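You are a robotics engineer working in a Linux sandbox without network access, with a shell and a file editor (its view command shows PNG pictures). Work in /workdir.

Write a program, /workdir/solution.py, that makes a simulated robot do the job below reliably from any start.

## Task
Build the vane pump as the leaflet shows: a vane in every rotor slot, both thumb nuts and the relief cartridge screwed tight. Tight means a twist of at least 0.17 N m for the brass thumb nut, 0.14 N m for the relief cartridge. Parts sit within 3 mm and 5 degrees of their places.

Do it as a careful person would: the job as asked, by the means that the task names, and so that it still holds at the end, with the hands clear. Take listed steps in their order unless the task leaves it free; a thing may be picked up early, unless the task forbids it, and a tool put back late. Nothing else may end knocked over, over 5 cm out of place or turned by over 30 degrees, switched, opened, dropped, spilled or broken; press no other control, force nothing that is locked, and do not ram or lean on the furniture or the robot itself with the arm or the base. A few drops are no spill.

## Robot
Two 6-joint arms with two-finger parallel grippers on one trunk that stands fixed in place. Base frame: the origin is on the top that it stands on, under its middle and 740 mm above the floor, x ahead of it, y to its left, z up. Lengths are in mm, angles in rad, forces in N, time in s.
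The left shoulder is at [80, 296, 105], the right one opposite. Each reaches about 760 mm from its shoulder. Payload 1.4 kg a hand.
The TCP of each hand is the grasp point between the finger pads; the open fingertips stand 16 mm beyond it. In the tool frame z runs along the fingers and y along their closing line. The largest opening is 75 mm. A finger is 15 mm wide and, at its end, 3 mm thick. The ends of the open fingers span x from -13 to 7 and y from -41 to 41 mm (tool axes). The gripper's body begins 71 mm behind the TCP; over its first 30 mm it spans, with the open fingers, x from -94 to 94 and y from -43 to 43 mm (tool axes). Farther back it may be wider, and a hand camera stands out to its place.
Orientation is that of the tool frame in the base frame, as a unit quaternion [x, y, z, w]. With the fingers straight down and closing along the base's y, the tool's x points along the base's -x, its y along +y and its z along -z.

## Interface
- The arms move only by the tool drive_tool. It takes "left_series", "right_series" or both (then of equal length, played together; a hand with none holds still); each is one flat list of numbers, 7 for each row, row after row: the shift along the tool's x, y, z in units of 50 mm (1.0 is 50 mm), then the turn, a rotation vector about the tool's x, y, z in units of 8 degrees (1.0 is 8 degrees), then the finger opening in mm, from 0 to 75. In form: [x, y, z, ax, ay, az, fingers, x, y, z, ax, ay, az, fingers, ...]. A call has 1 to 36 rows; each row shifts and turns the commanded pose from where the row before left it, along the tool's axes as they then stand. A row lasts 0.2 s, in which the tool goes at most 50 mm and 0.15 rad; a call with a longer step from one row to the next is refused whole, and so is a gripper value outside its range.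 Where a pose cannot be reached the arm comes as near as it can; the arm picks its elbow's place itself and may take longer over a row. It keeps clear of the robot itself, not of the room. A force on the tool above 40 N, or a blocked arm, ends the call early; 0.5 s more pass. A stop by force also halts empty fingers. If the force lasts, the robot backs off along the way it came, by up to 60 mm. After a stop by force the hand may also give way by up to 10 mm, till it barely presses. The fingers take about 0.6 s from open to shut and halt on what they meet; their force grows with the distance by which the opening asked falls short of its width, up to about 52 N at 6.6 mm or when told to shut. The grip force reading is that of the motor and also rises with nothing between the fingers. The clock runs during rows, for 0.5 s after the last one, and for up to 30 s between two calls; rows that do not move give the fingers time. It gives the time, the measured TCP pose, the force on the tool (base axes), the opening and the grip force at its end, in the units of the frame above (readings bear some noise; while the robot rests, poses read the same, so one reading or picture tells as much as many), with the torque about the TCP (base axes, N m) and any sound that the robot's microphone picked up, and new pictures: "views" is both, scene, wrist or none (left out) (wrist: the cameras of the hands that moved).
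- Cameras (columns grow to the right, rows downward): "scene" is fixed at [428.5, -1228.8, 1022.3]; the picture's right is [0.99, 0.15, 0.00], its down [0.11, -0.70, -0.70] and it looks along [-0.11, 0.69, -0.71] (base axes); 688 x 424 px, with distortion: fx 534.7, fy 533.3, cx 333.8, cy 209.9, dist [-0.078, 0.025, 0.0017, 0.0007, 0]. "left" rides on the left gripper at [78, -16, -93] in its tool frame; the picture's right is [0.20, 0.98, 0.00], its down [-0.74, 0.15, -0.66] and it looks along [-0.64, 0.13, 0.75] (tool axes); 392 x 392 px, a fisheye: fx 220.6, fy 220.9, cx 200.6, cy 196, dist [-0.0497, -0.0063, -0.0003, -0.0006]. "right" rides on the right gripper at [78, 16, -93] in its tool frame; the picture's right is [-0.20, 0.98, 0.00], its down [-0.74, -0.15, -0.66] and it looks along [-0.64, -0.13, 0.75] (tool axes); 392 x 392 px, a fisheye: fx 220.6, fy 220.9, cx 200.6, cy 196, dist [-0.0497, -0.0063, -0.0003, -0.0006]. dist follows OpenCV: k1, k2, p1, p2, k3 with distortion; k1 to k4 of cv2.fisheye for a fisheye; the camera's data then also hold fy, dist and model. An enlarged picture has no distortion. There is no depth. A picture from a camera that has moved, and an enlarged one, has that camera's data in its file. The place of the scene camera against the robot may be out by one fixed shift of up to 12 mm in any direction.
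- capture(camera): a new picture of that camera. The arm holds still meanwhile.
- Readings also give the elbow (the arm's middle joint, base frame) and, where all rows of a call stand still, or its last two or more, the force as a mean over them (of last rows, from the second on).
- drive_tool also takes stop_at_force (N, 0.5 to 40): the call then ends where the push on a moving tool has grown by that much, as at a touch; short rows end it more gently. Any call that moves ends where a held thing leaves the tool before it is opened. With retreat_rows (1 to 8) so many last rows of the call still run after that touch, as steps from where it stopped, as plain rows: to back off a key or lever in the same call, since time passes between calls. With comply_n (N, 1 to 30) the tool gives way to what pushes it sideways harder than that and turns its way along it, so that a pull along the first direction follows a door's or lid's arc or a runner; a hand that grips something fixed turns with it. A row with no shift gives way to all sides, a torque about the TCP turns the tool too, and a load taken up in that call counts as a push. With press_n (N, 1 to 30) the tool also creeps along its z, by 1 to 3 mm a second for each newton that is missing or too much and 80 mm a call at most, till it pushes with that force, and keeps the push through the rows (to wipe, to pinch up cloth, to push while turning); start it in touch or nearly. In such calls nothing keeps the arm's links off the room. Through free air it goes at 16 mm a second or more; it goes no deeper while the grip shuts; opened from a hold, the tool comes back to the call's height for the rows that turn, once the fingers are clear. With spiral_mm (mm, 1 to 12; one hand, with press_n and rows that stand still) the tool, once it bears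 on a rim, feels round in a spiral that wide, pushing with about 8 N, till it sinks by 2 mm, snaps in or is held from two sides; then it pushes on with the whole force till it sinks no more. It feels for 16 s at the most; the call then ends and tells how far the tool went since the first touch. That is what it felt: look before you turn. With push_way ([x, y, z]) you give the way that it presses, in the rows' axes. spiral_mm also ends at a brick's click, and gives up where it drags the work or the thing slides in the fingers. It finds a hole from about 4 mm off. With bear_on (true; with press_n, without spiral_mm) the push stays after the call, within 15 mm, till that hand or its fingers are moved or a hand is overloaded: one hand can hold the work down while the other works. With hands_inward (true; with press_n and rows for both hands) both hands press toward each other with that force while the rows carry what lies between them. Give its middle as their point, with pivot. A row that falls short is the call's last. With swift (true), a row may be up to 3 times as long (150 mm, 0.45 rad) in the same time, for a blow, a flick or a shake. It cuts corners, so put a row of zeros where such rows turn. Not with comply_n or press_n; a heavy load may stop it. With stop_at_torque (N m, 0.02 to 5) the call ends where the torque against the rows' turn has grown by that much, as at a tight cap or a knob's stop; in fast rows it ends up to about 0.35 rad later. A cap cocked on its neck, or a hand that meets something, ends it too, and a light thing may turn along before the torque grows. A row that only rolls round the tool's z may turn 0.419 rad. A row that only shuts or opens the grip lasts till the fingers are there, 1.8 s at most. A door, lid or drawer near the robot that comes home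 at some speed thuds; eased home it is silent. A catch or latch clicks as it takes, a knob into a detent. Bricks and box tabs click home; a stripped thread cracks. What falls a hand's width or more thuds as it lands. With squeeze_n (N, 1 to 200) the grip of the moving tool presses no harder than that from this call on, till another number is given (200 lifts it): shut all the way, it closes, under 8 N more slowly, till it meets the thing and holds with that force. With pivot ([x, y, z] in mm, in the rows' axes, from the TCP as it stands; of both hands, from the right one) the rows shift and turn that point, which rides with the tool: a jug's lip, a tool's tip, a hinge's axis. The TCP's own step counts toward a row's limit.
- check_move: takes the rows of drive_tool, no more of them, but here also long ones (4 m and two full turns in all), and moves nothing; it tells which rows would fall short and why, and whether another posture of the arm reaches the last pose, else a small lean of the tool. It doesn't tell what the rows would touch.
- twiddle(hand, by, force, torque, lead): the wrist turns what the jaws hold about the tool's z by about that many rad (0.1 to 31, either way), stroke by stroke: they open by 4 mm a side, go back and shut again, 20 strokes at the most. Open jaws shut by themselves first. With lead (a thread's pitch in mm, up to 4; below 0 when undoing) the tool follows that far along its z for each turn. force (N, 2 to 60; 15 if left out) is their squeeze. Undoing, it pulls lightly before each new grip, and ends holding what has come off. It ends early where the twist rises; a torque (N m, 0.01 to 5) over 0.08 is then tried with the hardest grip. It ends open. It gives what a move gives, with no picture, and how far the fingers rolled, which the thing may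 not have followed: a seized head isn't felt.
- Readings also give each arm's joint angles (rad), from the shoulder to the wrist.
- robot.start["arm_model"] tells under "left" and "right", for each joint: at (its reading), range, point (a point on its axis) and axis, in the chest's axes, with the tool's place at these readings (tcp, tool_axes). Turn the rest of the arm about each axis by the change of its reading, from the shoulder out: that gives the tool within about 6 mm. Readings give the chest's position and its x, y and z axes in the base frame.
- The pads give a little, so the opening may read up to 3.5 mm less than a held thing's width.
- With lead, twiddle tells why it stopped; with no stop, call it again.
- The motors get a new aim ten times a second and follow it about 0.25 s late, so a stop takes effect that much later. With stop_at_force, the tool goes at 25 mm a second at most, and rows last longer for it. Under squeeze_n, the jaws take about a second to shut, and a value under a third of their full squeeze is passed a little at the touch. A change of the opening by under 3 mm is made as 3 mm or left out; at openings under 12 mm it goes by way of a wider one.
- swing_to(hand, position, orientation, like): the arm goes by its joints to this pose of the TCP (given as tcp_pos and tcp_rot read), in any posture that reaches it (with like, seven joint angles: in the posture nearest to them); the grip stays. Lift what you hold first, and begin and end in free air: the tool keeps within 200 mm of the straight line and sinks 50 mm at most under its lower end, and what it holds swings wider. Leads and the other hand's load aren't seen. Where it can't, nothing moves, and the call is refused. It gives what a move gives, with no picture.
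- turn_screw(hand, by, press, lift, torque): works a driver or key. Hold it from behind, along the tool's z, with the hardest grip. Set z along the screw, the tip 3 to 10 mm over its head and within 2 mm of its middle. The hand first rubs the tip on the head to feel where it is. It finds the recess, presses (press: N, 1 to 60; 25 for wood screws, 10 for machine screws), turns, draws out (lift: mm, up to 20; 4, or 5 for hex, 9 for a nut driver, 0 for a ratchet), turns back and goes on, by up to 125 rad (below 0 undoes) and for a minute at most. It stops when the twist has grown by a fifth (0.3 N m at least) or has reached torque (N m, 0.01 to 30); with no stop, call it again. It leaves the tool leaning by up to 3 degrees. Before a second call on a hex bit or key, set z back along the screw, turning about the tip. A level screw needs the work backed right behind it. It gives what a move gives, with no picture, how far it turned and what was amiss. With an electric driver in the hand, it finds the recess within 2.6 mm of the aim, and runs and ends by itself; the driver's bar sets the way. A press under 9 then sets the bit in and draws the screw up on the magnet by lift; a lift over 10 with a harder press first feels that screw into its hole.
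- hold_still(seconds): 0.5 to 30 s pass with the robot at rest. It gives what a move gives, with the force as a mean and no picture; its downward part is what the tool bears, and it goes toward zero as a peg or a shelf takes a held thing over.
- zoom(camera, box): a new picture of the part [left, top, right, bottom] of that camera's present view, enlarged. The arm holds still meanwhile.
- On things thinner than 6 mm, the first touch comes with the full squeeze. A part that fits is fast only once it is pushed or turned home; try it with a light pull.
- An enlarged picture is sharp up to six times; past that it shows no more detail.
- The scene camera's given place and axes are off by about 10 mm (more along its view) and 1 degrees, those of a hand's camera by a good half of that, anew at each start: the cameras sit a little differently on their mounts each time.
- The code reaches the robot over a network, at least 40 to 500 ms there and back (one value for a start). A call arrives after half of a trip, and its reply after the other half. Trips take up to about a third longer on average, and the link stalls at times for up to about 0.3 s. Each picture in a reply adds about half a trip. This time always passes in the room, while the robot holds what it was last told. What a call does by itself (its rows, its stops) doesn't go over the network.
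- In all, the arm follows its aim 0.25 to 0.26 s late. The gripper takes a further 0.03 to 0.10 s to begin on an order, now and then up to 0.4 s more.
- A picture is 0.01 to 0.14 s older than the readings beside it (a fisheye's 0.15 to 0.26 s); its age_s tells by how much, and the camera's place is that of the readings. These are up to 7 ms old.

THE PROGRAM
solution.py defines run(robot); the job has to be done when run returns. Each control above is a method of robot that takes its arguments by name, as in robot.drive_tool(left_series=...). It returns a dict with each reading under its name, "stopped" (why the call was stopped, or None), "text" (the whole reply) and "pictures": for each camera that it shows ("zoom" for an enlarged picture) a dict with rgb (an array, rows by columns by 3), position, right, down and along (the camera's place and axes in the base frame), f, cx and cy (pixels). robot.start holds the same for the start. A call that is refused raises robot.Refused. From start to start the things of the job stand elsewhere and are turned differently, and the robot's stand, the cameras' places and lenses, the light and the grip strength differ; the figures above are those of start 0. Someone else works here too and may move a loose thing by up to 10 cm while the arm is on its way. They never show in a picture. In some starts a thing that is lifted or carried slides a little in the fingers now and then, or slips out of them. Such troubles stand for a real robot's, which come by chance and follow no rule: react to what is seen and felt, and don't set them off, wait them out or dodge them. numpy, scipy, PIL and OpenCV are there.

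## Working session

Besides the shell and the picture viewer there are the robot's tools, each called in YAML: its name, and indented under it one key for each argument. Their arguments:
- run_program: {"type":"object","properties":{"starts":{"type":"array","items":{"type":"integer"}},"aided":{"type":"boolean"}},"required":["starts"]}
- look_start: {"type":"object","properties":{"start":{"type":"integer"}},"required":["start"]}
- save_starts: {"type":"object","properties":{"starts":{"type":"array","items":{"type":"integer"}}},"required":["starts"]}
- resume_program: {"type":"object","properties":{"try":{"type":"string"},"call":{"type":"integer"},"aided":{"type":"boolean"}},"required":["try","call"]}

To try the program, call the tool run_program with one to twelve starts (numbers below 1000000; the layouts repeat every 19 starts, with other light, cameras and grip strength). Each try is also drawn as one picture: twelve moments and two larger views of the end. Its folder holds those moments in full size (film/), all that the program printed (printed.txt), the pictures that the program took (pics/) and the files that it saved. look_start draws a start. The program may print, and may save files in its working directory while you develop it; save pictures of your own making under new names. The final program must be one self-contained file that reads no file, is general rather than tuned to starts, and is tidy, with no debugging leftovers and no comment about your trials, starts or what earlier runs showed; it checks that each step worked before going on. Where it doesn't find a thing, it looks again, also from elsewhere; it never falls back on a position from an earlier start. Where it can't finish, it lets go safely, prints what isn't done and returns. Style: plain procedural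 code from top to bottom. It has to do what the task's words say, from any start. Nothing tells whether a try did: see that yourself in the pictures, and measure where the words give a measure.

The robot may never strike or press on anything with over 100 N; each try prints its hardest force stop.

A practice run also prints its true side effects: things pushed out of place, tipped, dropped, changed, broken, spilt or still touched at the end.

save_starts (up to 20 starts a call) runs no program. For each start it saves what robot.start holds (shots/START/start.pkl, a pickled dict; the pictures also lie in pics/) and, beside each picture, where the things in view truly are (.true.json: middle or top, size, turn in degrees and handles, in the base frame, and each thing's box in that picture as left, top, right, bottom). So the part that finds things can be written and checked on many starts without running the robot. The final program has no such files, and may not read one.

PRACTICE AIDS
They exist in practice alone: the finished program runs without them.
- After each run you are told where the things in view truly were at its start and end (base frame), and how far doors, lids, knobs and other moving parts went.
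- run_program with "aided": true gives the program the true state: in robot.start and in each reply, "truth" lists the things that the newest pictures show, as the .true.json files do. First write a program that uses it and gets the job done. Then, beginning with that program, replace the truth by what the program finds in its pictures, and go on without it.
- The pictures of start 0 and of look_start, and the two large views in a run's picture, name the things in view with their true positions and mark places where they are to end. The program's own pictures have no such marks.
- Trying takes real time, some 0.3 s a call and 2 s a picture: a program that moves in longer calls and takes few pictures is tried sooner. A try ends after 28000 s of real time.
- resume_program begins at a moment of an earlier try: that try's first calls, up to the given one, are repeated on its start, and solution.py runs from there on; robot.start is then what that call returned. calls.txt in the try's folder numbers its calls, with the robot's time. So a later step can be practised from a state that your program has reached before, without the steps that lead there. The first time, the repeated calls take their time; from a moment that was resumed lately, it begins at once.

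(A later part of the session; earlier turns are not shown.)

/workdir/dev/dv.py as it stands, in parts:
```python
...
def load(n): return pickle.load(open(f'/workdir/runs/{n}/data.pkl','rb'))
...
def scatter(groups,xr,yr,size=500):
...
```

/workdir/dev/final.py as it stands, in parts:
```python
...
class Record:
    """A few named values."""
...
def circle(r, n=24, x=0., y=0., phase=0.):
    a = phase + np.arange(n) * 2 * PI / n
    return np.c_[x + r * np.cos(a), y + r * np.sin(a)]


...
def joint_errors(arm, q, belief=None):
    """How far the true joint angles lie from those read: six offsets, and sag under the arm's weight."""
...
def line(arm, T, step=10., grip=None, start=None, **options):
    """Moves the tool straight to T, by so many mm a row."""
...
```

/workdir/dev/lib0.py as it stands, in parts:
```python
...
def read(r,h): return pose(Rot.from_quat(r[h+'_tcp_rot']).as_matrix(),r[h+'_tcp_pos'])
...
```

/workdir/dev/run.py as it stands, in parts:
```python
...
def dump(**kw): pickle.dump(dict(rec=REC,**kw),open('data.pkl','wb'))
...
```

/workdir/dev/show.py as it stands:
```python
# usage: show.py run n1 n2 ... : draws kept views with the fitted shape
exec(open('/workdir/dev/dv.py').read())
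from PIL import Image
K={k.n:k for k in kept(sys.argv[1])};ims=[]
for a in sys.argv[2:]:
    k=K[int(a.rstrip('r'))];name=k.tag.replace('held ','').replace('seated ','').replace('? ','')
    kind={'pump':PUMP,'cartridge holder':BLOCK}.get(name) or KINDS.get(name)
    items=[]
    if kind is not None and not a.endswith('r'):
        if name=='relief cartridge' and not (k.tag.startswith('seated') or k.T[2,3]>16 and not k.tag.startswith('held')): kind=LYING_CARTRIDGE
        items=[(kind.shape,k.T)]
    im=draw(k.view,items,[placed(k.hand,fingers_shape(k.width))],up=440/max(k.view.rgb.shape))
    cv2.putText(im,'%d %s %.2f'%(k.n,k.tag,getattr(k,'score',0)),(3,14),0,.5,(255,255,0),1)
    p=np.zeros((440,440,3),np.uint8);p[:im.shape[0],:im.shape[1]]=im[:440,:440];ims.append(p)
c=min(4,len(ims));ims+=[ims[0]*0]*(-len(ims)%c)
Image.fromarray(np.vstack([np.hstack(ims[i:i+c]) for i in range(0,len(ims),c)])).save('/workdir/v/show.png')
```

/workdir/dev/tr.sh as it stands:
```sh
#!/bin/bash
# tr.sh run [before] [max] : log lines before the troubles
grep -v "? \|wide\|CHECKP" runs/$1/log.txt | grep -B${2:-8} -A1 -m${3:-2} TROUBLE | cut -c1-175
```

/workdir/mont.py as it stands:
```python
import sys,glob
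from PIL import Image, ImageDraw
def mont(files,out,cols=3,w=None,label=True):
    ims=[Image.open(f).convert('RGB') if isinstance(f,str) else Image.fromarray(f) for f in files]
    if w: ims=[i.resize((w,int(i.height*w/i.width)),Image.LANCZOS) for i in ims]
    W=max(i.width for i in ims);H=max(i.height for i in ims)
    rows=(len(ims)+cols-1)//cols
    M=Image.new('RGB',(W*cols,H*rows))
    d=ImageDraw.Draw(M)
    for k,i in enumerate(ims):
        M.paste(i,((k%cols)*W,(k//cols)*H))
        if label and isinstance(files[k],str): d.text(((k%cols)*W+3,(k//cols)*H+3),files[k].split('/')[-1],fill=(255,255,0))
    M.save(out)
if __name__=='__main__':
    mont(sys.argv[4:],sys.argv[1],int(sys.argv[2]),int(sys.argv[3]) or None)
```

```bash
cd /workdir; dev/tr.sh 031_start91 8 3 | cut -c1-220; echo; dev/tr.sh 031_start84 6 8 | cut -c1-220
```

```text
1110.6 stroke True 0.5844897457926095 [-0.13, -0.02, 0.12] [4.2, 2.7, 2.0]
1123.7 #203 thumb nut r f1462 score 0.54 len 3208 [-0.08  0.19 -0.5   0.09  0.05  6.94]
1134.0 stroke stopped the right arm was stopped: stopped in row 13 (right hand): the torque grew by the amount asked; the commanded pose is now the measured one [0.0, -0.09, 0
1140.0 #204 thumb nut r f1462 score 0.51 len 3119 [ 0.24 -1.47 -0.67  0.04 -0.41 -6.88]
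1164.3 tighten 0.04666666666666667 [0.1  0.19 0.11 0.21 0.16 0.24 0.2  0.25 0.19 0.26 0.25 0.28 0.3  0.35 0.38]
1170.2 #205 pump r f386 score 0.48 len 4193 [ 0.04  0.64 -0.45  0.16  0.16  0.08]
1170.2 #206 seated thumb nut r f1462 score 0.49 len 2873 [ 0.02 -0.15  0.76  0.01 -0.11  3.58]
1170.2 STEP 15 fit_nut [40.0]
1178.9 TROUBLE the right arm fell short
1178.9     travel:214 < go_to_view:173 < approach:38 < fetch:132 < start_nut:119 < fit_nut:140 < attempt:49
1189.5 TROUBLE the right arm fell short
1189.5     travel:214 < go_to_view:173 < approach:38 < fetch:132 < start_nut:119 < fit_nut:140 < attempt:49
1200.0 TROUBLE the right arm fell short
1200.0     travel:214 < go_to_view:173 < approach:38 < fetch:132 < start_nut:119 < fit_nut:140 < attempt:49

 290.8 #69 held rotor r f986 score 0.52 len 5089 [ 0.   -0.01 -0.01 -0.01 -0.01 -0.  ]
 290.8 #70 pump r f325 score 0.46 len 4302 [ 1.14  0.99 -0.33  0.06 -0.34  0.04]
 303.3 lined miss 9.3 [-5.51  1.43 22.46 -0.    0.05  0.  ] moved 5.2
 303.3 #71 held rotor r f986 score 0.52 len 5090 [ 0.   -0.    0.01 -0.02 -0.01  0.  ]
 303.3 #72 pump r f325 score 0.46 len 4270 [ 1.11  0.47 -0.87 -0.05 -0.28 -0.05]
 315.7 lined miss 13.1 [-7.98 -0.4  23.43 -0.01  0.05 -0.  ] moved 6.0
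 315.7 TROUBLE the rotor does not come in line with its seat
 315.7     offer:206 < insert:217 < fit_part:201 < stack:211 < attempt:49
--
 487.6 dipped [ 1.46 -0.27 17.78  0.   -0.02  0.01] entry 24.0 [-3.4, -2.6, -1.1]
 488.9 lowered [ 2.3  -0.35 12.11 -0.   -0.04  0.01] [-2.8, -2.6, -1.8]
 492.6 #116 rotor r f1300 score 0.54 len 3953 [ 0.29  1.15  1.54  0.05 -0.07  0.17]
 492.6 #117 seated vane r f1462 score 1.00 len 0 [0.   0.   0.52 0.   0.   0.  ]
 492.6 STEP 6 fit_vane [2]
 492.6 plan vane tilt 0.0 [ 0.16  0.81  1.05  1.28 -0.    0.76] [ 0.62  0.2   1.77  1.18 -0.   -0.63]
 503.2 TROUBLE the right arm fell short
 503.2     travel:214 < pick:86 < fetch:136 < fit_part:194 < fit_vane:240 < attempt:49
--
 588.4 dipped [ 1.31 -1.21 16.97 -0.02 -0.03  0.  ] entry 24.0 [-2.8, -3.3, -1.7]
 589.8 lowered [ 1.81 -1.94 10.66 -0.03 -0.04  0.  ] [-3.2, -3.3, -1.5]
 593.2 #142 rotor r f1146 score 0.63 len 4682 [ 0.12  1.4  -0.2   0.21 -0.09  0.78]
 593.2 #143 seated vane r f1462 score 1.00 len 0 [ 0.   -0.    0.51 -0.   -0.    0.  ]
 593.2 STEP 8 fit_vane [4]
 593.2 plan vane tilt 0.0 [ 0.04  0.83  1.03  1.29 -0.    0.88] [ 0.57  0.3   1.65  1.2  -0.   -0.56]
 602.9 TROUBLE the right arm fell short
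 602.9     travel:214 < pick:86 < fetch:136 < fit_part:194 < fit_vane:240 < attempt:49
--
 705.8 dipped [-0.21 -0.27 17.94 -0.01 -0.01 -0.01] entry 24.0 [-1.6, -1.0, -0.8]
 707.2 lowered [-0.42 -0.62 13.58 -0.03 -0.02 -0.01] [-1.1, -2.5, 1.8]
 710.8 #171 rotor r f1277 score 0.52 len 4042 [-0.19 -0.55 -0.79 -0.03  0.   -0.4 ]
 710.8 #172 seated vane r f1462 score 1.00 len 0 [ 0.   -0.    0.36 -0.    0.    0.  ]
 710.8 STEP 11 fit_vane [7]
 710.8 plan vane tilt 0.0 [ 0.04  0.84  1.    1.31 -0.01  0.88] [ 0.59  0.13  1.86  1.16 -0.   -1.37]
 720.3 TROUBLE the right arm fell short
 720.3     travel:214 < pick:86 < fetch:136 < fit_part:194 < fit_vane:240 < attempt:49
 725.9 plan vane tilt 10.000000000000028 [-0.01  0.7   1.22  1.12  0.13  0.93] [ 0.69  0.1   1.86  1.16 -0.18 -1.48]
 730.6 #173 vane holder r f755 score 0.14 len 1803 [ 11.28  -8.   -11.02  -0.57  -1.32   0.11]
 730.6 TROUBLE the vane is not where it was
 730.6     sight_or_lose:260 < pick:88 < fetch:136 < fit_part:194 < fit_vane:240 < attempt:49
--
1493.8 #257 thumb nut r f1462 score 0.44 len 2965 [  1.08  -1.12  -1.08   0.19  -0.5  -11.22]
1510.3 tighten 0.03333333333333333 [0.21 0.2  0.23 0.22 0.26 0.26 0.25 0.32 0.32 0.35 0.4 ]
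1515.6 #258 pump r f384 score 0.46 len 4487 [ 0.14  0.46 -0.82  0.09 -0.09  0.1 ]
1515.6 #259 seated thumb nut r f1462 score 0.40 len 2586 [-0.69 -0.55  0.58 -0.    0.04  6.8 ]
1515.6 STEP 16 fit_cartridge []
1520.5 #260 relief cartridge r f709 score 0.11 len 1306 [-15.05 -15.71  -1.79  -0.8   -0.16  -5.2 ]
1520.5 TROUBLE the relief cartridge is not where it was
1520.5     approach:44 < fetch:132 < fit_part:194 < fit_cartridge:147 < attempt:49
1544.6 #267 relief cartridge r f720 score 0.13 len 1419 [-19.64  12.7   -0.97  -3.73   0.09  -6.95]
1544.6 TROUBLE the relief cartridge is not where it was
1544.6     approach:44 < fetch:132 < fit_part:194 < fit_cartridge:147 < attempt:49
1571.8 #276 relief cartridge r f714 score 0.10 len 1285 [-16.02  -7.15   0.81  -4.43   0.33  -7.92]
1571.8 TROUBLE the relief cartridge is not where it was
1571.8     approach:44 < fetch:132 < fit_part:194 < fit_cartridge:147 < attempt:49
```

```bash
cd /workdir; cat dev/rec.py dev/multi.sh; python dev/rec.py 031_start91 1168 1215; python dev/rec.py 031_start84 492 512;  python dev/rec.py 031_start84 710 731
```

```text
# rec.py run t0 t1 : commanded and reached joints
exec(open('/workdir/dev/dv.py').read())
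np.set_printoptions(precision=3,suppress=True,linewidth=200)
for r in load(sys.argv[1])['rec']:
    if float(sys.argv[2])<=r['clock']<=float(sys.argv[3]):
        arm=Record(base=np.array([60,300*(1 if r['h']=='left' else -1),105.]))
        print('%.1f'%r['clock'],r['h'][0],len(r['aims']),r['r1'],'lag',((r['aims'][-1]-r['r1'])*1000).round().astype(int),'tcp',tool_pose(arm,r['r1'])[:3,3].round(1),r['F'],r['o'] or '')
#!/bin/bash
# multi.sh "run a b c d" "run a b c d" ... : one row for each
i=0; for a in "$@"; do python dev/show.py $a; cp v/show.png v/row$i.png; i=$((i+1)); done
python - $i <<'P'
import sys;from PIL import Image;import numpy as np
R=[np.array(Image.open(f'/workdir/v/row{i}.png')) for i in range(int(sys.argv[1]))];W=max(r.shape[1] for r in R)
Image.fromarray(np.vstack([np.pad(r,((0,0),(0,W-r.shape[1]),(0,0))) for r in R])).save('/workdir/v/a.png')
P
1170.2 r 5 [ 0.75   0.303  1.405  1.376  0.012 -0.066] lag [ -2  16 -10   4   7  -9] tcp [290.5 -78.6 140.5] [-4.6, -3.6, -3.3] 
1176.7 r 18 [-0.103  1.033  0.381  1.301 -0.003  0.78 ] lag [ -4  35 -44  83  -9  12] tcp [ 604.  -388.1  105.8] [-7.3, 0.8, -1.8] 
1185.1 r 6 [-0.098  0.895  0.635  1.173 -0.009  0.784] lag [  6 -30  23 -17 -11   7] tcp [ 596.3 -385.4  109.6] [10.1, -2.2, 2.9] 
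1187.3 r 6 [-0.098  1.033  0.373  1.306  0.004  0.775] lag [  5  36 -36  78   9  -9] tcp [ 604.5 -383.7  108.1] [-8.4, -0.1, -2.8] 
1195.7 r 6 [-0.097  0.902  0.653  1.169 -0.006  0.772] lag [  6 -34  17 -16 -12  -9] tcp [ 594.3 -383.8  100.6] [11.4, -0.8, 2.5] 
1197.8 r 6 [-0.097  1.015  0.409  1.313 -0.001  0.781] lag [  4  53 -72  71  13  11] tcp [ 598.2 -383.7  106.2] [-7.5, -0.4, -1.0] 
1206.3 r 6 [-0.096  0.881  0.618  1.18  -0.01   0.785] lag [  6 -24  18 -11 -12   7] tcp [ 597.2 -384.9  121.9] [9.6, -2.1, 2.1] 
1208.4 r 6 [-0.103  1.033  0.388  1.312  0.004  0.777] lag [ -4  36 -51  73   9 -11] tcp [ 600.8 -386.3  102.9] [-7.7, 0.8, -2.8] 
492.6 r 6 [ 0.687  0.264  1.501  1.304 -0.021  0.137] lag [ -3 -22 -16   9  -7  11] tcp [ 309.5 -107.8  128.8] [-1.3, 0.8, -3.1] 
501.3 r 13 [ 0.159  0.826  0.817  1.314 -0.003  0.808] lag [ -2  18 -20  67   6   9] tcp [ 536.  -256.3   84.5] [-9.5, -1.2, -3.3] 
508.8 r 6 [ 0.159  0.8    0.707  1.302 -0.01   0.808] lag [ -3 -25 -13  91 -10   9] tcp [ 558.6 -253.8  127.3] [0.1, 0.9, -3.7] 
710.8 r 6 [0.679 0.095 1.673 1.169 0.115 0.918] lag [  6  21 -25  19  -8  -7] tcp [ 319.2 -111.   135. ] [-2.6, -3.5, -3.3] 
718.4 r 16 [ 0.04   0.86   0.763  1.293 -0.016  0.92 ] lag [ -3  21 -23 117 -13 -11] tcp [ 556.7 -317.7   84.6] [-11.5, -1.0, -5.3] 
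725.9 r 6 [ 0.041  0.835  0.676  1.286 -0.021  0.919] lag [ -4 -23   0  76 -10 -13] tcp [ 573.7 -317.3  122.1] [8.3, 1.4, 0.5] 
730.6 r 6 [-0.026  0.688  1.048  1.177  0.124  0.984] lag [ -6 -28  16  -8  14  14] tcp [ 530.  -328.1   85.2] [9.6, -0.1, 1.2] 
```

View /workdir/runs/031_start91/film.png

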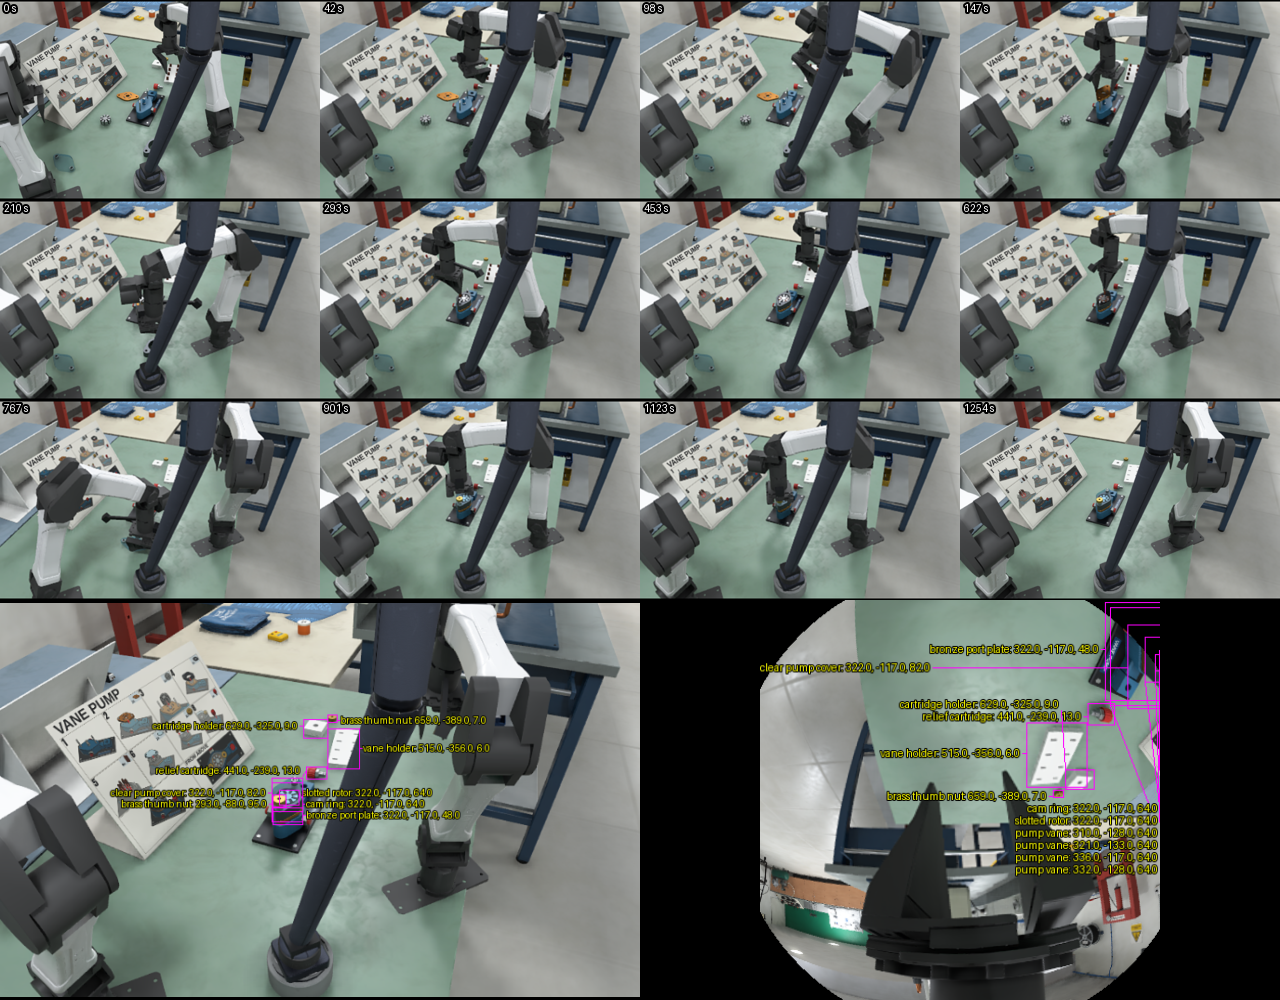

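```bash
cd /workdir; head -3 runs/031_start91/calls.txt | cut -c1-300; grep -n "117[0-9]\.\|118[0-9]\." runs/031_start91/calls.txt | cut -c1-260 | head -12; cat dev/dv.py | head -60; cat > dev/t60.py <<'EOF'
exec(open('/workdir/dev/dv.py').read())
import matplotlib
EOF
python -c "import matplotlib" 
```

```text
1 1.5 s drive_tool
2 3.8 s drive_tool
3 5.5 s drive_tool
818:818 1170.2 s drive_tool
819:819 1170.5 s zoom
820:820 1171.1 s zoom
821:821 1176.7 s drive_tool
822:822 1177.7 s swing_to
823:823 1178.9 s hold_still
824:824 1179.8 s swing_to
825:825 1181.0 s hold_still
826:826 1182.0 s swing_to
827:827 1183.2 s hold_still
828:828 1185.1 s drive_tool
829:829 1187.3 s drive_tool
# development helpers: loads the source modules into one namespace
import sys,glob,pickle,time
sys.path.insert(0,'/workdir')
for _f in sorted(glob.glob('/workdir/src/*.py')): exec(compile(open(_f).read(),_f,'exec'),globals())
from mont import mont
from scipy.spatial.transform import Rotation as Rot
import types;_m=types.ModuleType('recmod');_m.Record=Record;Record.__module__='recmod';sys.modules['recmod']=_m
np.set_printoptions(precision=2,suppress=True,linewidth=200)
def cam0(c):
    T=np.eye(4);T[:3,:3]=Rot.from_matrix(np.c_[c['right'],c['down'],c['along']]).as_matrix();T[:3,3]=c['position'];return T
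def rd(r,h):
    T=np.eye(4);T[:3,:3]=Rot.from_quat(r[h+'_tcp_rot']).as_matrix();T[:3,3]=r[h+'_tcp_pos'];return T
def V(s): return make_view(s['pic'],cam0(s['pic']))
def draw(view,items,screens=(),up=2,crop=None):
    im=cv2.resize(view.rgb,None,fx=up,fy=up,interpolation=cv2.INTER_CUBIC)
    for k,(shape,T) in enumerate(items):
        rows=seen_edges(view.T[:3,3],shape,T,screens)
        for u in project(view,moved(T,rows[:,:3])):
            u=(u+0.5)*up-0.5
            if 0<=u[0]<im.shape[1]-1 and 0<=u[1]<im.shape[0]-1:
                im[int(u[1]):int(u[1])+2,int(u[0]):int(u[0])+2]=[(255,0,255),(255,255,0),(0,255,255)][k%3]
    return im
def rect(view,T,half,z,grain):
    v=Record(rgb=view.rgb,T=inv(T)@view.T,f=view.f,centre=view.centre)
    return top_view(v,np.zeros(2),half,z,grain)[0]
def load(n): return pickle.load(open(f'/workdir/runs/{n}/data.pkl','rb'))
def truthT(t):
    return pose([t['centre'][0],t['centre'][1],t['foot_top_z'][0]],(0,0,t['yaw']*DEG))

def fitdims(build,P,free,obs,spread=(5,5,8,.1,.1,.1),widths=(3,2,1.5,1.2,1,.8,.7,.7,.6,.6),sig=1.0,verbose=True):
    """obs: list of Record(views,T,screens,[arg],[spread],[anchor]); build(P,arg)->shape"""
    P=dict(P);P0=dict(P);n=len(free)
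    for w in widths:
        cache={}
        def shapes(arg):
            if arg not in cache:
                s=build(P,arg);ds=[]
                for k in free:
                    Q=dict(P);Q[k]+=1e-3;e=build(Q,arg).edges
                    ds.append((cKDTree(np.c_[e[:,:3],abs(unit(e[:,3:6]))]),e))
                cache[arg]=(s,ds)
            return cache[arg]
        data=[]
        for o in obs:
            terms=[]
            for v in o.views:
                s,ds=shapes(getattr(v,'arg',getattr(o,'arg',None)))
                rows=seen_edges(v.T[:3,3],s,o.T,o.screens)
                rows=rows[in_picture(v,project(v,moved(o.T,rows[:,:3])))]
                if not len(rows): continue
                p=pair_edges(v,rows,o.T,3*w+1)
                K=[]
                for tree,e in ds:
                    dist,j=tree.query(np.c_[rows[:,:3],abs(unit(rows[:,3:6]))])
                    K.append(((e[j,:3]-rows[:,:3])*p.J[:,:3]).sum(1)/1e-3*(dist<0.05))
                p.K=np.array(K).reshape(n,len(rows)).T;terms.append(p)
            data.append(terms)
        dP=np.zeros(n);steps=[np.zeros(6) for o in obs]
        for _ in range(8):
            A=np.eye(n)/sig**2;b=-np.array([P[k]-P0[k] for k in free])/sig**2;keep=[]Traceback (most recent call last):
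  File "<string>", line 1, in <module>
    import matplotlib
ModuleNotFoundError: No module named 'matplotlib'
```

```bash
cd /workdir; sed -n 60,120p dev/dv.py; cat > dev/t60.py <<'EOF'
exec(open('/workdir/dev/dv.py').read())
np.set_printoptions(precision=2,suppress=True,linewidth=200)
rows=[]
for d in sorted(glob.glob('/workdir/runs/0[23]*_start*/data.pkl')):
    try: R=pickle.load(open(d,'rb'))['rec']
    except Exception as e: continue
    for r in R:
        lag=r['aims'][-1]-r['r1']
        rows.append((d.split('/')[-2],r['h'],r['clock'],r['r1'],r['aims'][-1],lag,r['held'],r['o'],r['F']))
print(len(rows))
bad=[x for x in rows if x[5][3]>0.045 and not x[6] and not x[7]]
for x in bad: print(x[0],x[1][0],'%.0f'%x[2],x[3],'aim',x[4][3].round(2),(x[5]*1000).round().astype(int))
pickle.dump(rows,open('/workdir/dev/allrec.pkl','wb'))
EOF
python dev/t60.py | head -70
```

```text
            A=np.eye(n)/sig**2;b=-np.array([P[k]-P0[k] for k in free])/sig**2;keep=[]
            for o,terms,x in zip(obs,data,steps):
                pr=np.diag(1/np.array(getattr(o,'spread',spread),float)**2)
                H=pr.copy();B=np.zeros((6,n));g=np.zeros(6);fo=0;L=1e-6
                if hasattr(o,'anchor'): g=g-pr@twist(inv(o.anchor)@o.T)
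                for p in terms:
                    J,K=p.J,p.K;mv=J@x+K@dP;wt=pair_weights(p,mv,w)/w**2/5
                    fo+=pair_weights(p,mv,.6).sum();L+=p.length.sum()
                    W=np.bincount(p.row,wt,len(J));y=np.bincount(p.row,wt*p.offset,len(J))
                    H+=(J.T*W)@J;B+=(J.T*W)@K;g+=J.T@y;A+=(K.T*W)@K;b+=K.T@y
                o.score=fo/L;Hi=inv(H)
                A-=B.T@Hi@B;b-=B.T@Hi@g;keep.append((Hi,B,g))
            dP=np.linalg.solve(A,b);steps=[Hi@(g-B@dP) for Hi,B,g in keep]
        for k,x in zip(free,dP): P[k]+=x
        for o,x in zip(obs,steps): o.T=o.T@pose(x[:3],x[3:])
    if verbose: print('score %.3f'%np.mean([o.score for o in obs]),' '.join('%s=%.2f(%.2f)'%(k,P[k],s) for k,s in zip(free,np.sqrt(np.diag(inv(A))))))
    return P
def cloud(obs,z,box,grain,fold=False):
    """edge points of all views, back-projected on the level z of the shape; box=(x0,x1,y0,y1)"""
    W=int((box[1]-box[0])/grain);H=int((box[3]-box[2])/grain);acc=np.zeros((H,W),np.float32)
    for o in obs:
        for v in o.views:
            e=picture_edges(v);C=inv(o.T)@v.T
            d=np.c_[(e.uv-v.centre)/v.f,np.ones(len(e.uv))]@C[:3,:3].T
            p=C[:2,3]+d[:,:2]*(z-C[2,3])/d[:,2:]
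            if fold: p=abs(p)
            i=((p[:,0]-box[0])/grain).astype(int);j=((box[3]-p[:,1])/grain).astype(int)
            k=(i>=0)&(i<W)&(j>=0)&(j<H);np.add.at(acc,(j[k],i[k]),e.clear[k])
    acc=cv2.GaussianBlur(acc,(0,0),1.0);g=255-(np.clip(acc/np.percentile(acc,99.7),0,1)**.7*255).astype(np.uint8)
    im=np.dstack([g]*3).copy()
    for x in range(int(np.ceil(box[0])),int(box[1])+1):
        i=min(int((x-box[0])/grain),W-1)
        if x%5==0: im[::3,i]=(255,0,0);cv2.putText(im,str(x),(i+2,12),0,.4,(0,0,255))
        else: im[::12,i]=(0,160,255)
    for y in range(int(np.ceil(box[2])),int(box[3])+1):
        j=min(int((box[3]-y)/grain),H-1)
        if y%5==0: im[j,::3]=(255,0,0);cv2.putText(im,str(y),(2,j-2),0,.4,(0,0,255))
        else: im[j,::12]=(0,160,255)
    return im
import json
def startview(n,cam='scene',scale=1.0):
    st=pickle.load(open(f'/workdir/shots/{n}/start.pkl','rb'));c=st['pictures'][cam]
    K=np.array([[c['f'],0,c['cx']],[0,c['fy'],c['cy']],[0,0,1]]);H,W=c['rgb'].shape[:2]
    f=c['f']*scale*(1 if cam=='scene' else .7);N=np.array([[f,0,W*scale/2],[0,f,H*scale/2],[0,0,1]]);sz=(int(W*scale),int(H*scale))
    m=(cv2.initUndistortRectifyMap if cam=='scene' else cv2.fisheye.initUndistortRectifyMap)(K,np.array(c['dist'],float),np.eye(3),N,sz,cv2.CV_32FC1)
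    return make_view(dict(rgb=cv2.remap(c['rgb'],*m,cv2.INTER_CUBIC),f=f,cx=N[0,2],cy=N[1,2]),cam0(c))
def things(n):
    out={}
    for f in glob.glob(f'/workdir/shots/{n}/pics/*.true.json'):
        for t in json.load(open(f))['things']: out[(t['name'],tuple(t.get('centre',t.get('top',[]))))]=t
    return list(out.values())
def kept(run):
    out=[]
    with open(glob.glob(f'/workdir/runs/{run}/keep.pkl')[0] if '/' not in run else run+'/keep.pkl','rb') as f:
        while True:
            try: d=pickle.load(f)
            except EOFError: break
            v=d['view'];d['view']=Record(rgb=cv2.imdecode(v['rgb'],1),T=v['T'],f=v['f'],centre=v['centre'],edges=None);out.append(Record(**d))
    return out
KINDS={k.name:k for k in (PUMP,LEAFLET,HOLDER,PLATE,ROTOR,RING,VANE,COVER,NUT,CARTRIDGE)}
def dt(A,B): return twist(inv(A)@B)*[1,1,1,57.3,57.3,57.3]
21121
021_start27 r 59 [ 0.51  0.39  1.18  1.42  0.19 -0.96] aim 1.5 [ -6  20 -14  84  11 -11]
021_start30 r 173 [ 0.9   0.89  0.47  1.38  0.22 -1.05] aim 1.45 [ -5  31 -46  71  14 -18]
024_start45 r 614 [ 1.41  0.82  0.97  1.31 -0.03 -0.91] aim 1.47 [   6   37 -184  156   12  -11]
025_start8 r 10 [ 0.01  0.38  1.22  1.42  0.01 -0.01] aim 1.47 [ -2 -16 -13  45   0   2]
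025_start8 r 26 [ 0.49  0.36  1.23  1.43  0.02 -0.5 ] aim 1.57 [ -6  13 -16 141  -7 -13]
026_start8 r 10 [ 0.01  0.38  1.22  1.42  0.01 -0.01] aim 1.47 [ -3 -16 -14  46   0   2]
029_start65 r 839 [ 0.04  0.84  0.78  1.3  -0.01  0.87] aim 1.39 [  8  21 -12  92 -13   9]
029_start65 r 846 [ 0.04  0.82  0.7   1.29 -0.01  0.87] aim 1.38 [  5 -16 -23  86 -10   6]
029_start65 r 876 [ 0.17  0.85  0.79  1.31 -0.01  0.74] aim 1.4 [  1  25 -14  89  -6 -16]
029_start65 r 884 [ 0.18  0.82  0.7   1.3  -0.02  0.73] aim 1.39 [  2 -21 -24  84  -8  -8]
029_start70 r 1322 [-0.01  1.04  0.55  1.38  0.16 -1.87] aim 1.46 [ 6 10 -2 74 13 -8]
029_start70 r 1330 [-0.02  0.99  0.48  1.35  0.16 -1.87] aim 1.43 [-5  0  2 82 14 -7]
029_start72 r 790 [-0.23  1.01  0.59  1.4  -0.   -1.94] aim 1.51 [ -6  30 -37 114 -13   9]
029_start75 r 1081 [-0.2   1.02  0.57  1.45  0.    0.94] aim 1.54 [  6  41 -46  90   7  11]
031_start84 r 501 [ 0.16  0.83  0.82  1.31 -0.    0.81] aim 1.38 [ -2  18 -20  67   6   9]
031_start84 r 509 [ 0.16  0.8   0.71  1.3  -0.01  0.81] aim 1.39 [ -3 -25 -13  91 -10   9]
031_start84 r 601 [ 0.04  0.84  0.8   1.31 -0.01  0.93] aim 1.39 [ -4  21 -33  86  10  10]
031_start84 r 608 [ 0.04  0.82  0.7   1.29 -0.01  0.93] aim 1.38 [ -3 -31   6  83 -10   9]
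031_start84 r 718 [ 0.04  0.86  0.76  1.29 -0.02  0.92] aim 1.41 [ -3  21 -23 117 -13 -11]
031_start84 r 726 [ 0.04  0.84  0.68  1.29 -0.02  0.92] aim 1.36 [ -4 -23   0  76 -10 -13]
031_start91 r 1177 [-0.1   1.03  0.38  1.3  -0.    0.78] aim 1.38 [ -4  35 -44  83  -9  12]
031_start91 r 1187 [-0.1   1.03  0.37  1.31  0.    0.77] aim 1.38 [  5  36 -36  78   9  -9]
031_start91 r 1198 [-0.1   1.02  0.41  1.31 -0.    0.78] aim 1.38 [  4  53 -72  71  13  11]
031_start91 r 1208 [-0.1   1.03  0.39  1.31  0.    0.78] aim 1.38 [ -4  36 -51  73   9 -11]
031_start91 r 1219 [-0.1   1.03  0.39  1.31  0.    0.78] aim 1.38 [ -4  39 -53  75   9  12]
031_start91 r 1230 [-0.1   1.02  0.39  1.31 -0.    0.78] aim 1.38 [ -5  47 -56  78  13   9]
031_start91 r 1240 [-0.1   1.04  0.36  1.31  0.    0.77] aim 1.38 [  3  30 -21  70  11  -7]
```

```bash
cd /workdir; sed -n 120,160p dev/dv.py; cat dev/off.py; cat > dev/t61.py <<'EOF'
exec(open('/workdir/dev/dv.py').read())
np.set_printoptions(precision=2,suppress=True,linewidth=200)
rows=pickle.load(open('/workdir/dev/allrec.pkl','rb'))
B={}
class Un(pickle.Unpickler):
    def persistent_load(s,k): return None
def belief(run):
    if run not in B:
        fs=sorted(glob.glob(f'/workdir/runs/{run}/ck_s*.pkl'),key=lambda f:int(f.split('_s')[-1][:-4]))
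        try: B[run]=Un(open(fs[-1],'rb')).load()[0]['belief']
        except Exception as e: B[run]=None
    return B[run]
out=[]
for run,h,c,r1,aim,lag,held,o,F in rows:
    b=belief(run)
    if b is None or len(b)!=21 or r1[3]<1.2: continue
    s=1 if h=='left' else -1
    arm=Record(base=np.array([60,300*s,105.]),slots=slice(3,12) if s>0 else slice(12,21))
    q=r1+joint_errors(arm,r1,b)
    out.append((s,*q,lag[3],r1[3]))
    if lag[3]>0.045 and not held and not o: print(run,h[0],int(c),'read',r1,'true',q,'lag',(lag*1000).round().astype(int))
out=np.array(out);np.save('/workdir/dev/q3.npy',out)
im=np.full((900,1300,3),255,np.uint8)
for s,y0 in((-1,0),(1,450)):
    for k in np.arange(1.2,1.61,0.05):
        y=int(y0+440-(k-1.18)*1000);cv2.line(im,(0,y),(1300,y),(220,220,220));cv2.putText(im,'%.2f'%k,(0,y),0,.4,(0,0,0))
    for k in np.arange(-2,2.1,.5):
        x=int(650+300*k);cv2.line(im,(x,y0),(x,y0+440),(220,220,220));cv2.putText(im,'%.1f'%k,(x,y0+440),0,.4,(0,0,0))
    for bad in (0,1):
      for r in out[(out[:,0]==s)&((out[:,7]>0.045)==bad)]:
        cv2.circle(im,(int(650+300*r[6]),int(y0+440-(r[4]-1.18)*1000)),3 if bad else 1,(0,0,255) if bad else (200,100,0),-1)
cv2.imwrite('/workdir/v/a.png',im)
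EOF
python dev/t61.py
```

```text
def dt(A,B): return twist(inv(A)@B)*[1,1,1,57.3,57.3,57.3]
def scatter(groups,xr,yr,size=500):
    im=np.full((size,size,3),255,np.uint8)
    for t in np.linspace(0,1,11):
        i=int(t*(size-1));im[::4,i]=180;im[i,::4]=180
        cv2.putText(im,'%.2f'%(xr[0]+t*(xr[1]-xr[0])),(i,size-4),0,.35,(0,0,0));cv2.putText(im,'%.2f'%(yr[1]-t*(yr[1]-yr[0])),(0,i+10),0,.35,(0,0,0))
    for x,y,c in groups:
        for a,b in zip(x,y): cv2.circle(im,(int(np.clip((a-xr[0])/(xr[1]-xr[0]),0,1)*(size-1)),int(np.clip((yr[1]-b)/(yr[1]-yr[0]),0,1)*(size-1))),2,c,-1)
    return im
exec(open('/workdir/dev/run.py').read())
class Fake:
    start={'clock':0};n=0
def off(path): restore(Fake(),path)
def listing():
    for t in world.things: print(t.kind.name,t.T[:3,3].round(),round(yaw_of(t.T)/DEG),'doubt %.0f'%t.doubt,t.fitted)
024_start45 r 613 read [ 1.41  0.82  0.97  1.31 -0.03 -0.91] true [ 1.41  0.82  0.98  1.34  0.02 -0.9 ] lag [   6   37 -184  156   12  -11]
029_start65 r 838 read [ 0.04  0.84  0.78  1.3  -0.01  0.87] true [-0.03  0.83  0.82  1.4   0.01  0.83] lag [  8  21 -12  92 -13   9]
029_start65 r 846 read [ 0.04  0.82  0.7   1.29 -0.01  0.87] true [-0.03  0.81  0.74  1.4   0.    0.84] lag [  5 -16 -23  86 -10   6]
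029_start65 r 876 read [ 0.17  0.85  0.79  1.31 -0.01  0.74] true [ 0.1   0.84  0.83  1.41 -0.    0.7 ] lag [  1  25 -14  89  -6 -16]
029_start65 r 884 read [ 0.18  0.82  0.7   1.3  -0.02  0.73] true [ 0.1   0.82  0.74  1.41 -0.01  0.7 ] lag [  2 -21 -24  84  -8  -8]
029_start70 r 1321 read [-0.01  1.04  0.55  1.38  0.16 -1.87] true [-0.02  1.04  0.56  1.44  0.17 -1.84] lag [ 6 10 -2 74 13 -8]
029_start70 r 1329 read [-0.02  0.99  0.48  1.35  0.16 -1.87] true [-0.03  0.99  0.5   1.4   0.17 -1.85] lag [-5  0  2 82 14 -7]
029_start72 r 790 read [-0.23  1.01  0.59  1.4  -0.   -1.94] true [-0.22  1.    0.61  1.44 -0.01 -1.95] lag [ -6  30 -37 114 -13   9]
029_start75 r 1081 read [-0.2   1.02  0.57  1.45  0.    0.94] true [-0.21  1.01  0.59  1.48 -0.    0.96] lag [  6  41 -46  90   7  11]
031_start84 r 501 read [ 0.16  0.83  0.82  1.31 -0.    0.81] true [0.17 0.82 0.85 1.42 0.01 0.76] lag [ -2  18 -20  67   6   9]
031_start84 r 508 read [ 0.16  0.8   0.71  1.3  -0.01  0.81] true [ 0.17  0.8   0.74  1.4  -0.    0.76] lag [ -3 -25 -13  91 -10   9]
031_start84 r 601 read [ 0.04  0.84  0.8   1.31 -0.01  0.93] true [0.05 0.84 0.83 1.41 0.   0.88] lag [ -4  21 -33  86  10  10]
031_start84 r 608 read [ 0.04  0.82  0.7   1.29 -0.01  0.93] true [ 0.05  0.81  0.73  1.4  -0.    0.88] lag [ -3 -31   6  83 -10   9]
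031_start84 r 718 read [ 0.04  0.86  0.76  1.29 -0.02  0.92] true [ 0.05  0.86  0.8   1.39 -0.01  0.87] lag [ -3  21 -23 117 -13 -11]
031_start84 r 725 read [ 0.04  0.84  0.68  1.29 -0.02  0.92] true [ 0.05  0.83  0.71  1.39 -0.01  0.87] lag [ -4 -23   0  76 -10 -13]
031_start91 r 1176 read [-0.1   1.03  0.38  1.3  -0.    0.78] true [-0.13  1.03  0.4   1.36 -0.01  0.78] lag [ -4  35 -44  83  -9  12]
031_start91 r 1187 read [-0.1   1.03  0.37  1.31  0.    0.77] true [-0.13  1.03  0.39  1.36 -0.    0.77] lag [  5  36 -36  78   9  -9]
031_start91 r 1197 read [-0.1   1.02  0.41  1.31 -0.    0.78] true [-0.13  1.01  0.42  1.37 -0.01  0.78] lag [  4  53 -72  71  13  11]
031_start91 r 1208 read [-0.1   1.03  0.39  1.31  0.    0.78] true [-0.13  1.03  0.4   1.37 -0.    0.77] lag [ -4  36 -51  73   9 -11]
031_start91 r 1219 read [-0.1   1.03  0.39  1.31  0.    0.78] true [-0.13  1.03  0.4   1.36 -0.    0.78] lag [ -4  39 -53  75   9  12]
031_start91 r 1229 read [-0.1   1.02  0.39  1.31 -0.    0.78] true [-0.13  1.02  0.41  1.36 -0.01  0.78] lag [ -5  47 -56  78  13   9]
031_start91 r 1240 read [-0.1   1.04  0.36  1.31  0.    0.77] true [-0.12  1.04  0.37  1.37 -0.01  0.77] lag [  3  30 -21  70  11  -7]
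```

View /workdir/v/a.png

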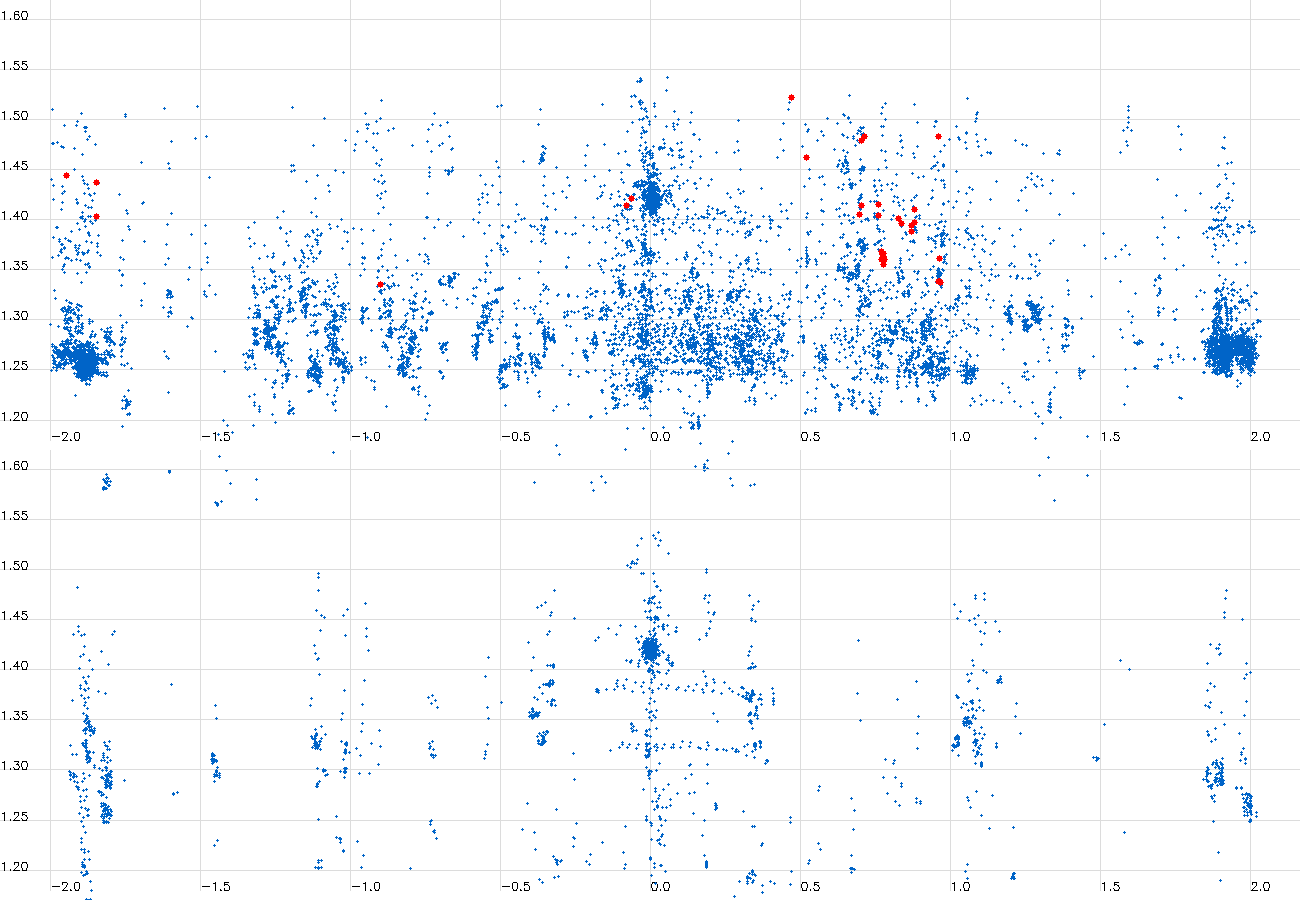

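```bash
cd /workdir; cat > dev/t62.py <<'EOF'
exec(open('/workdir/dev/t61.py').read().split('out=[]')[0])
for run in ['031_start84','029_start65','031_start91','029_start70','029_start72','029_start75']:
    R=[x for x in rows if x[0]==run and x[1]=='right']
    print(run,'belief',belief(run)[12:21]*1000)
    for x in sorted(R,key=lambda x:-x[3][3])[:7]: print('   ',int(x[2]),x[3],(x[5]*1000).round().astype(int))
g=[]
for lo,hi,c in((0,.025,(0,100,200)),(.025,.045,(0,180,0)),(.045,1,(255,0,0))):
    R=[x for x in rows if lo<abs(x[5][3])<=hi and x[3][3]>1.1 and not x[6] and not x[7] and x[0][:3] in('029','031')]
    g.append(([x[3][2] for x in R],[x[3][3] for x in R],c))
from PIL import Image
Image.fromarray(scatter(g,(0.2,2.2),(1.1,1.6),900)).save('/workdir/v/a.png')
EOF
python dev/t62.py
```

```text
031_start84 belief [  9.11 -16.15  15.98 100.99   9.78 -46.43   0.9    2.73   3.22]
    14 [ 0.01 -0.43  1.82  1.44 -0.    0.01] [  2  -9   9 -10  -8   2]
    12 [ 0.02 -0.43  1.82  1.44 -0.01  0.01] [-5 -8  9 -9 -6  7]
    16 [ 0.01 -0.43  1.82  1.44 -0.    0.01] [ 2 -9  9 -9 -8  2]
    9 [ 0.01  0.39  1.22  1.42  0.01 -0.01] [  0 -19 -11  44   0   0]
    39 [ 0.59  0.16  1.47  1.42 -0.03  1.1 ] [ -7  10 -10   5  -8  14]
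    22 [ 0.75 -0.39  1.81  1.41  0.01 -0.02] [13 -9 -2 -5  5  4]
    49 [ 0.43  0.28  1.39  1.39  0.18 -0.93] [ -5  17 -16  -3  13 -12]
029_start65 belief [-72.56 -29.05  30.6  101.27  11.87 -36.01   1.74   1.25   4.98]
    9 [ 0.01  0.38  1.23  1.42  0.01 -0.01] [  0  -9 -23  42   0   1]
    12 [ 0.02 -0.43  1.82  1.42 -0.01  0.  ] [-5 -7 12 -9 -4  9]
    14 [ 0.02 -0.43  1.82  1.41 -0.01  0.  ] [-7 -8 12 -8 -2 11]
    16 [ 0.01 -0.43  1.82  1.41 -0.01  0.  ] [-4 -8 11 -8 -4 10]
    687 [ 0.55  0.42  1.43  1.41  0.15 -0.33] [ -6 -14 -16  12   9  13]
    22 [ 0.75 -0.4   1.81  1.4   0.    0.  ] [ 9 -4  0 10  8 10]
    682 [ 0.55  0.42  1.44  1.4   0.15 -0.33] [ -7 -15 -16  15  -9 -10]
031_start91 belief [-28.5   -4.97  73.82  47.66  -8.04  -2.41   0.09  -9.69   9.11]
    10 [ 0.01  0.42  1.23  1.46  0.01 -0.01] [ -3 -18 -14  12   0   0]
    262 [-0.1   0.71  0.9   1.46  0.01  0.78] [  6  18  -5   0   8 -15]
    258 [-0.13  0.68  0.94  1.45 -0.    1.6 ] [  1  20 -12   8  -2   4]
    74 [ 0.54  0.32  1.32  1.44  0.01 -1.88] [ -3  19 -13   3   8 -12]
    511 [-0.31  0.86  0.74  1.44  0.01 -1.88] [ -3 -31  -6   4  12 -10]
    166 [ 0.96  0.68  0.96  1.44  0.   -0.02] [  4  26 -28  15 -10  14]
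    282 [-0.1   0.84  0.76  1.44  0.    1.06] [  6 -26 -15   6 -13  -9]
029_start70 belief [-6.07 -8.97 -8.58 53.18 12.79 27.45  0.62  3.74  0.08]
    1942 [-0.15  0.6   1.48  1.46 -0.35  0.44] [  4 -24 -16  24 -16 -12]
    9 [ 0.01  0.42  1.23  1.46  0.01 -0.01] [ -1 -19 -13  11   0   0]
    497 [-0.07  0.79  0.86  1.44 -0.02  0.42] [  8  20 -10   8 -12 -10]
    760 [-0.14  0.86  0.73  1.44 -0.02  0.49] [  6 -28  -1  19 -11  -7]
    743 [-0.15  0.88  0.74  1.44 -0.02  0.5 ] [ -3  25 -19  37  -6  -8]
    953 [-0.38  0.92  0.71  1.43 -0.02 -1.51] [ -8  25 -19  22  -7 -12]
    1930 [-0.17  0.62  1.5   1.42 -0.31  0.48] [ -4  15   9 -12   5   7]
029_start72 belief [  4.07 -18.45  42.72  44.96  -8.42  -5.08   0.85  -2.63  12.38]
    735 [-0.11  0.7   0.91  1.47  0.01  0.79] [  7 -27   1  -1   7   8]
    690 [-0.12  0.69  0.95  1.47 -0.    1.6 ] [  6 -27  10  -4  -4  16]
    9 [ 0.01  0.41  1.23  1.47  0.01 -0.01] [  1 -12 -18  10   0   1]
    821 [-0.12  0.69  0.94  1.46  0.01  1.6 ] [  7 -25   4   5   8  13]
    70 [ 0.58  0.31  1.31  1.46  0.01 -1.89] [ -1  11   0  -4   9 -12]
    180 [ 0.95  0.68  0.94  1.46  0.01 -0.01] [  9  12  -2   3 -12   9]
    761 [-0.13  0.67  0.95  1.46  0.01  1.6 ] [ -5  20 -12   3   8  12]
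029_start75 belief [-6.23 -9.66  1.11 30.15 -8.58 17.63  0.4   2.33 -2.22]
    1153 [-0.4   0.9   0.67  1.48  0.01 -2.01] [  5 -28 -11  20   7  -9]
    2146 [ 0.82  0.68  1.42  1.47  0.43 -0.74] [  8  22 -21  16  -9 -11]
    2122 [-0.16  0.93  0.65  1.47  0.02 -0.91] [ -6 -34   2   4  10   9]
    12 [-1.09  0.39  1.28  1.47 -0.01  1.07] [  0  19 -14   9   0   2]
    1078 [-0.21  0.93  0.64  1.47 -0.01  0.93] [ -4  17  -5  19  -5 -11]
    1091 [-0.2   0.9   0.66  1.47 -0.01  0.94] [  7 -34  29  -8  -9  11]
    2107 [-0.15  0.95  0.65  1.47 -0.01 -0.93] [  6  28 -20  31  -6 -14]
```

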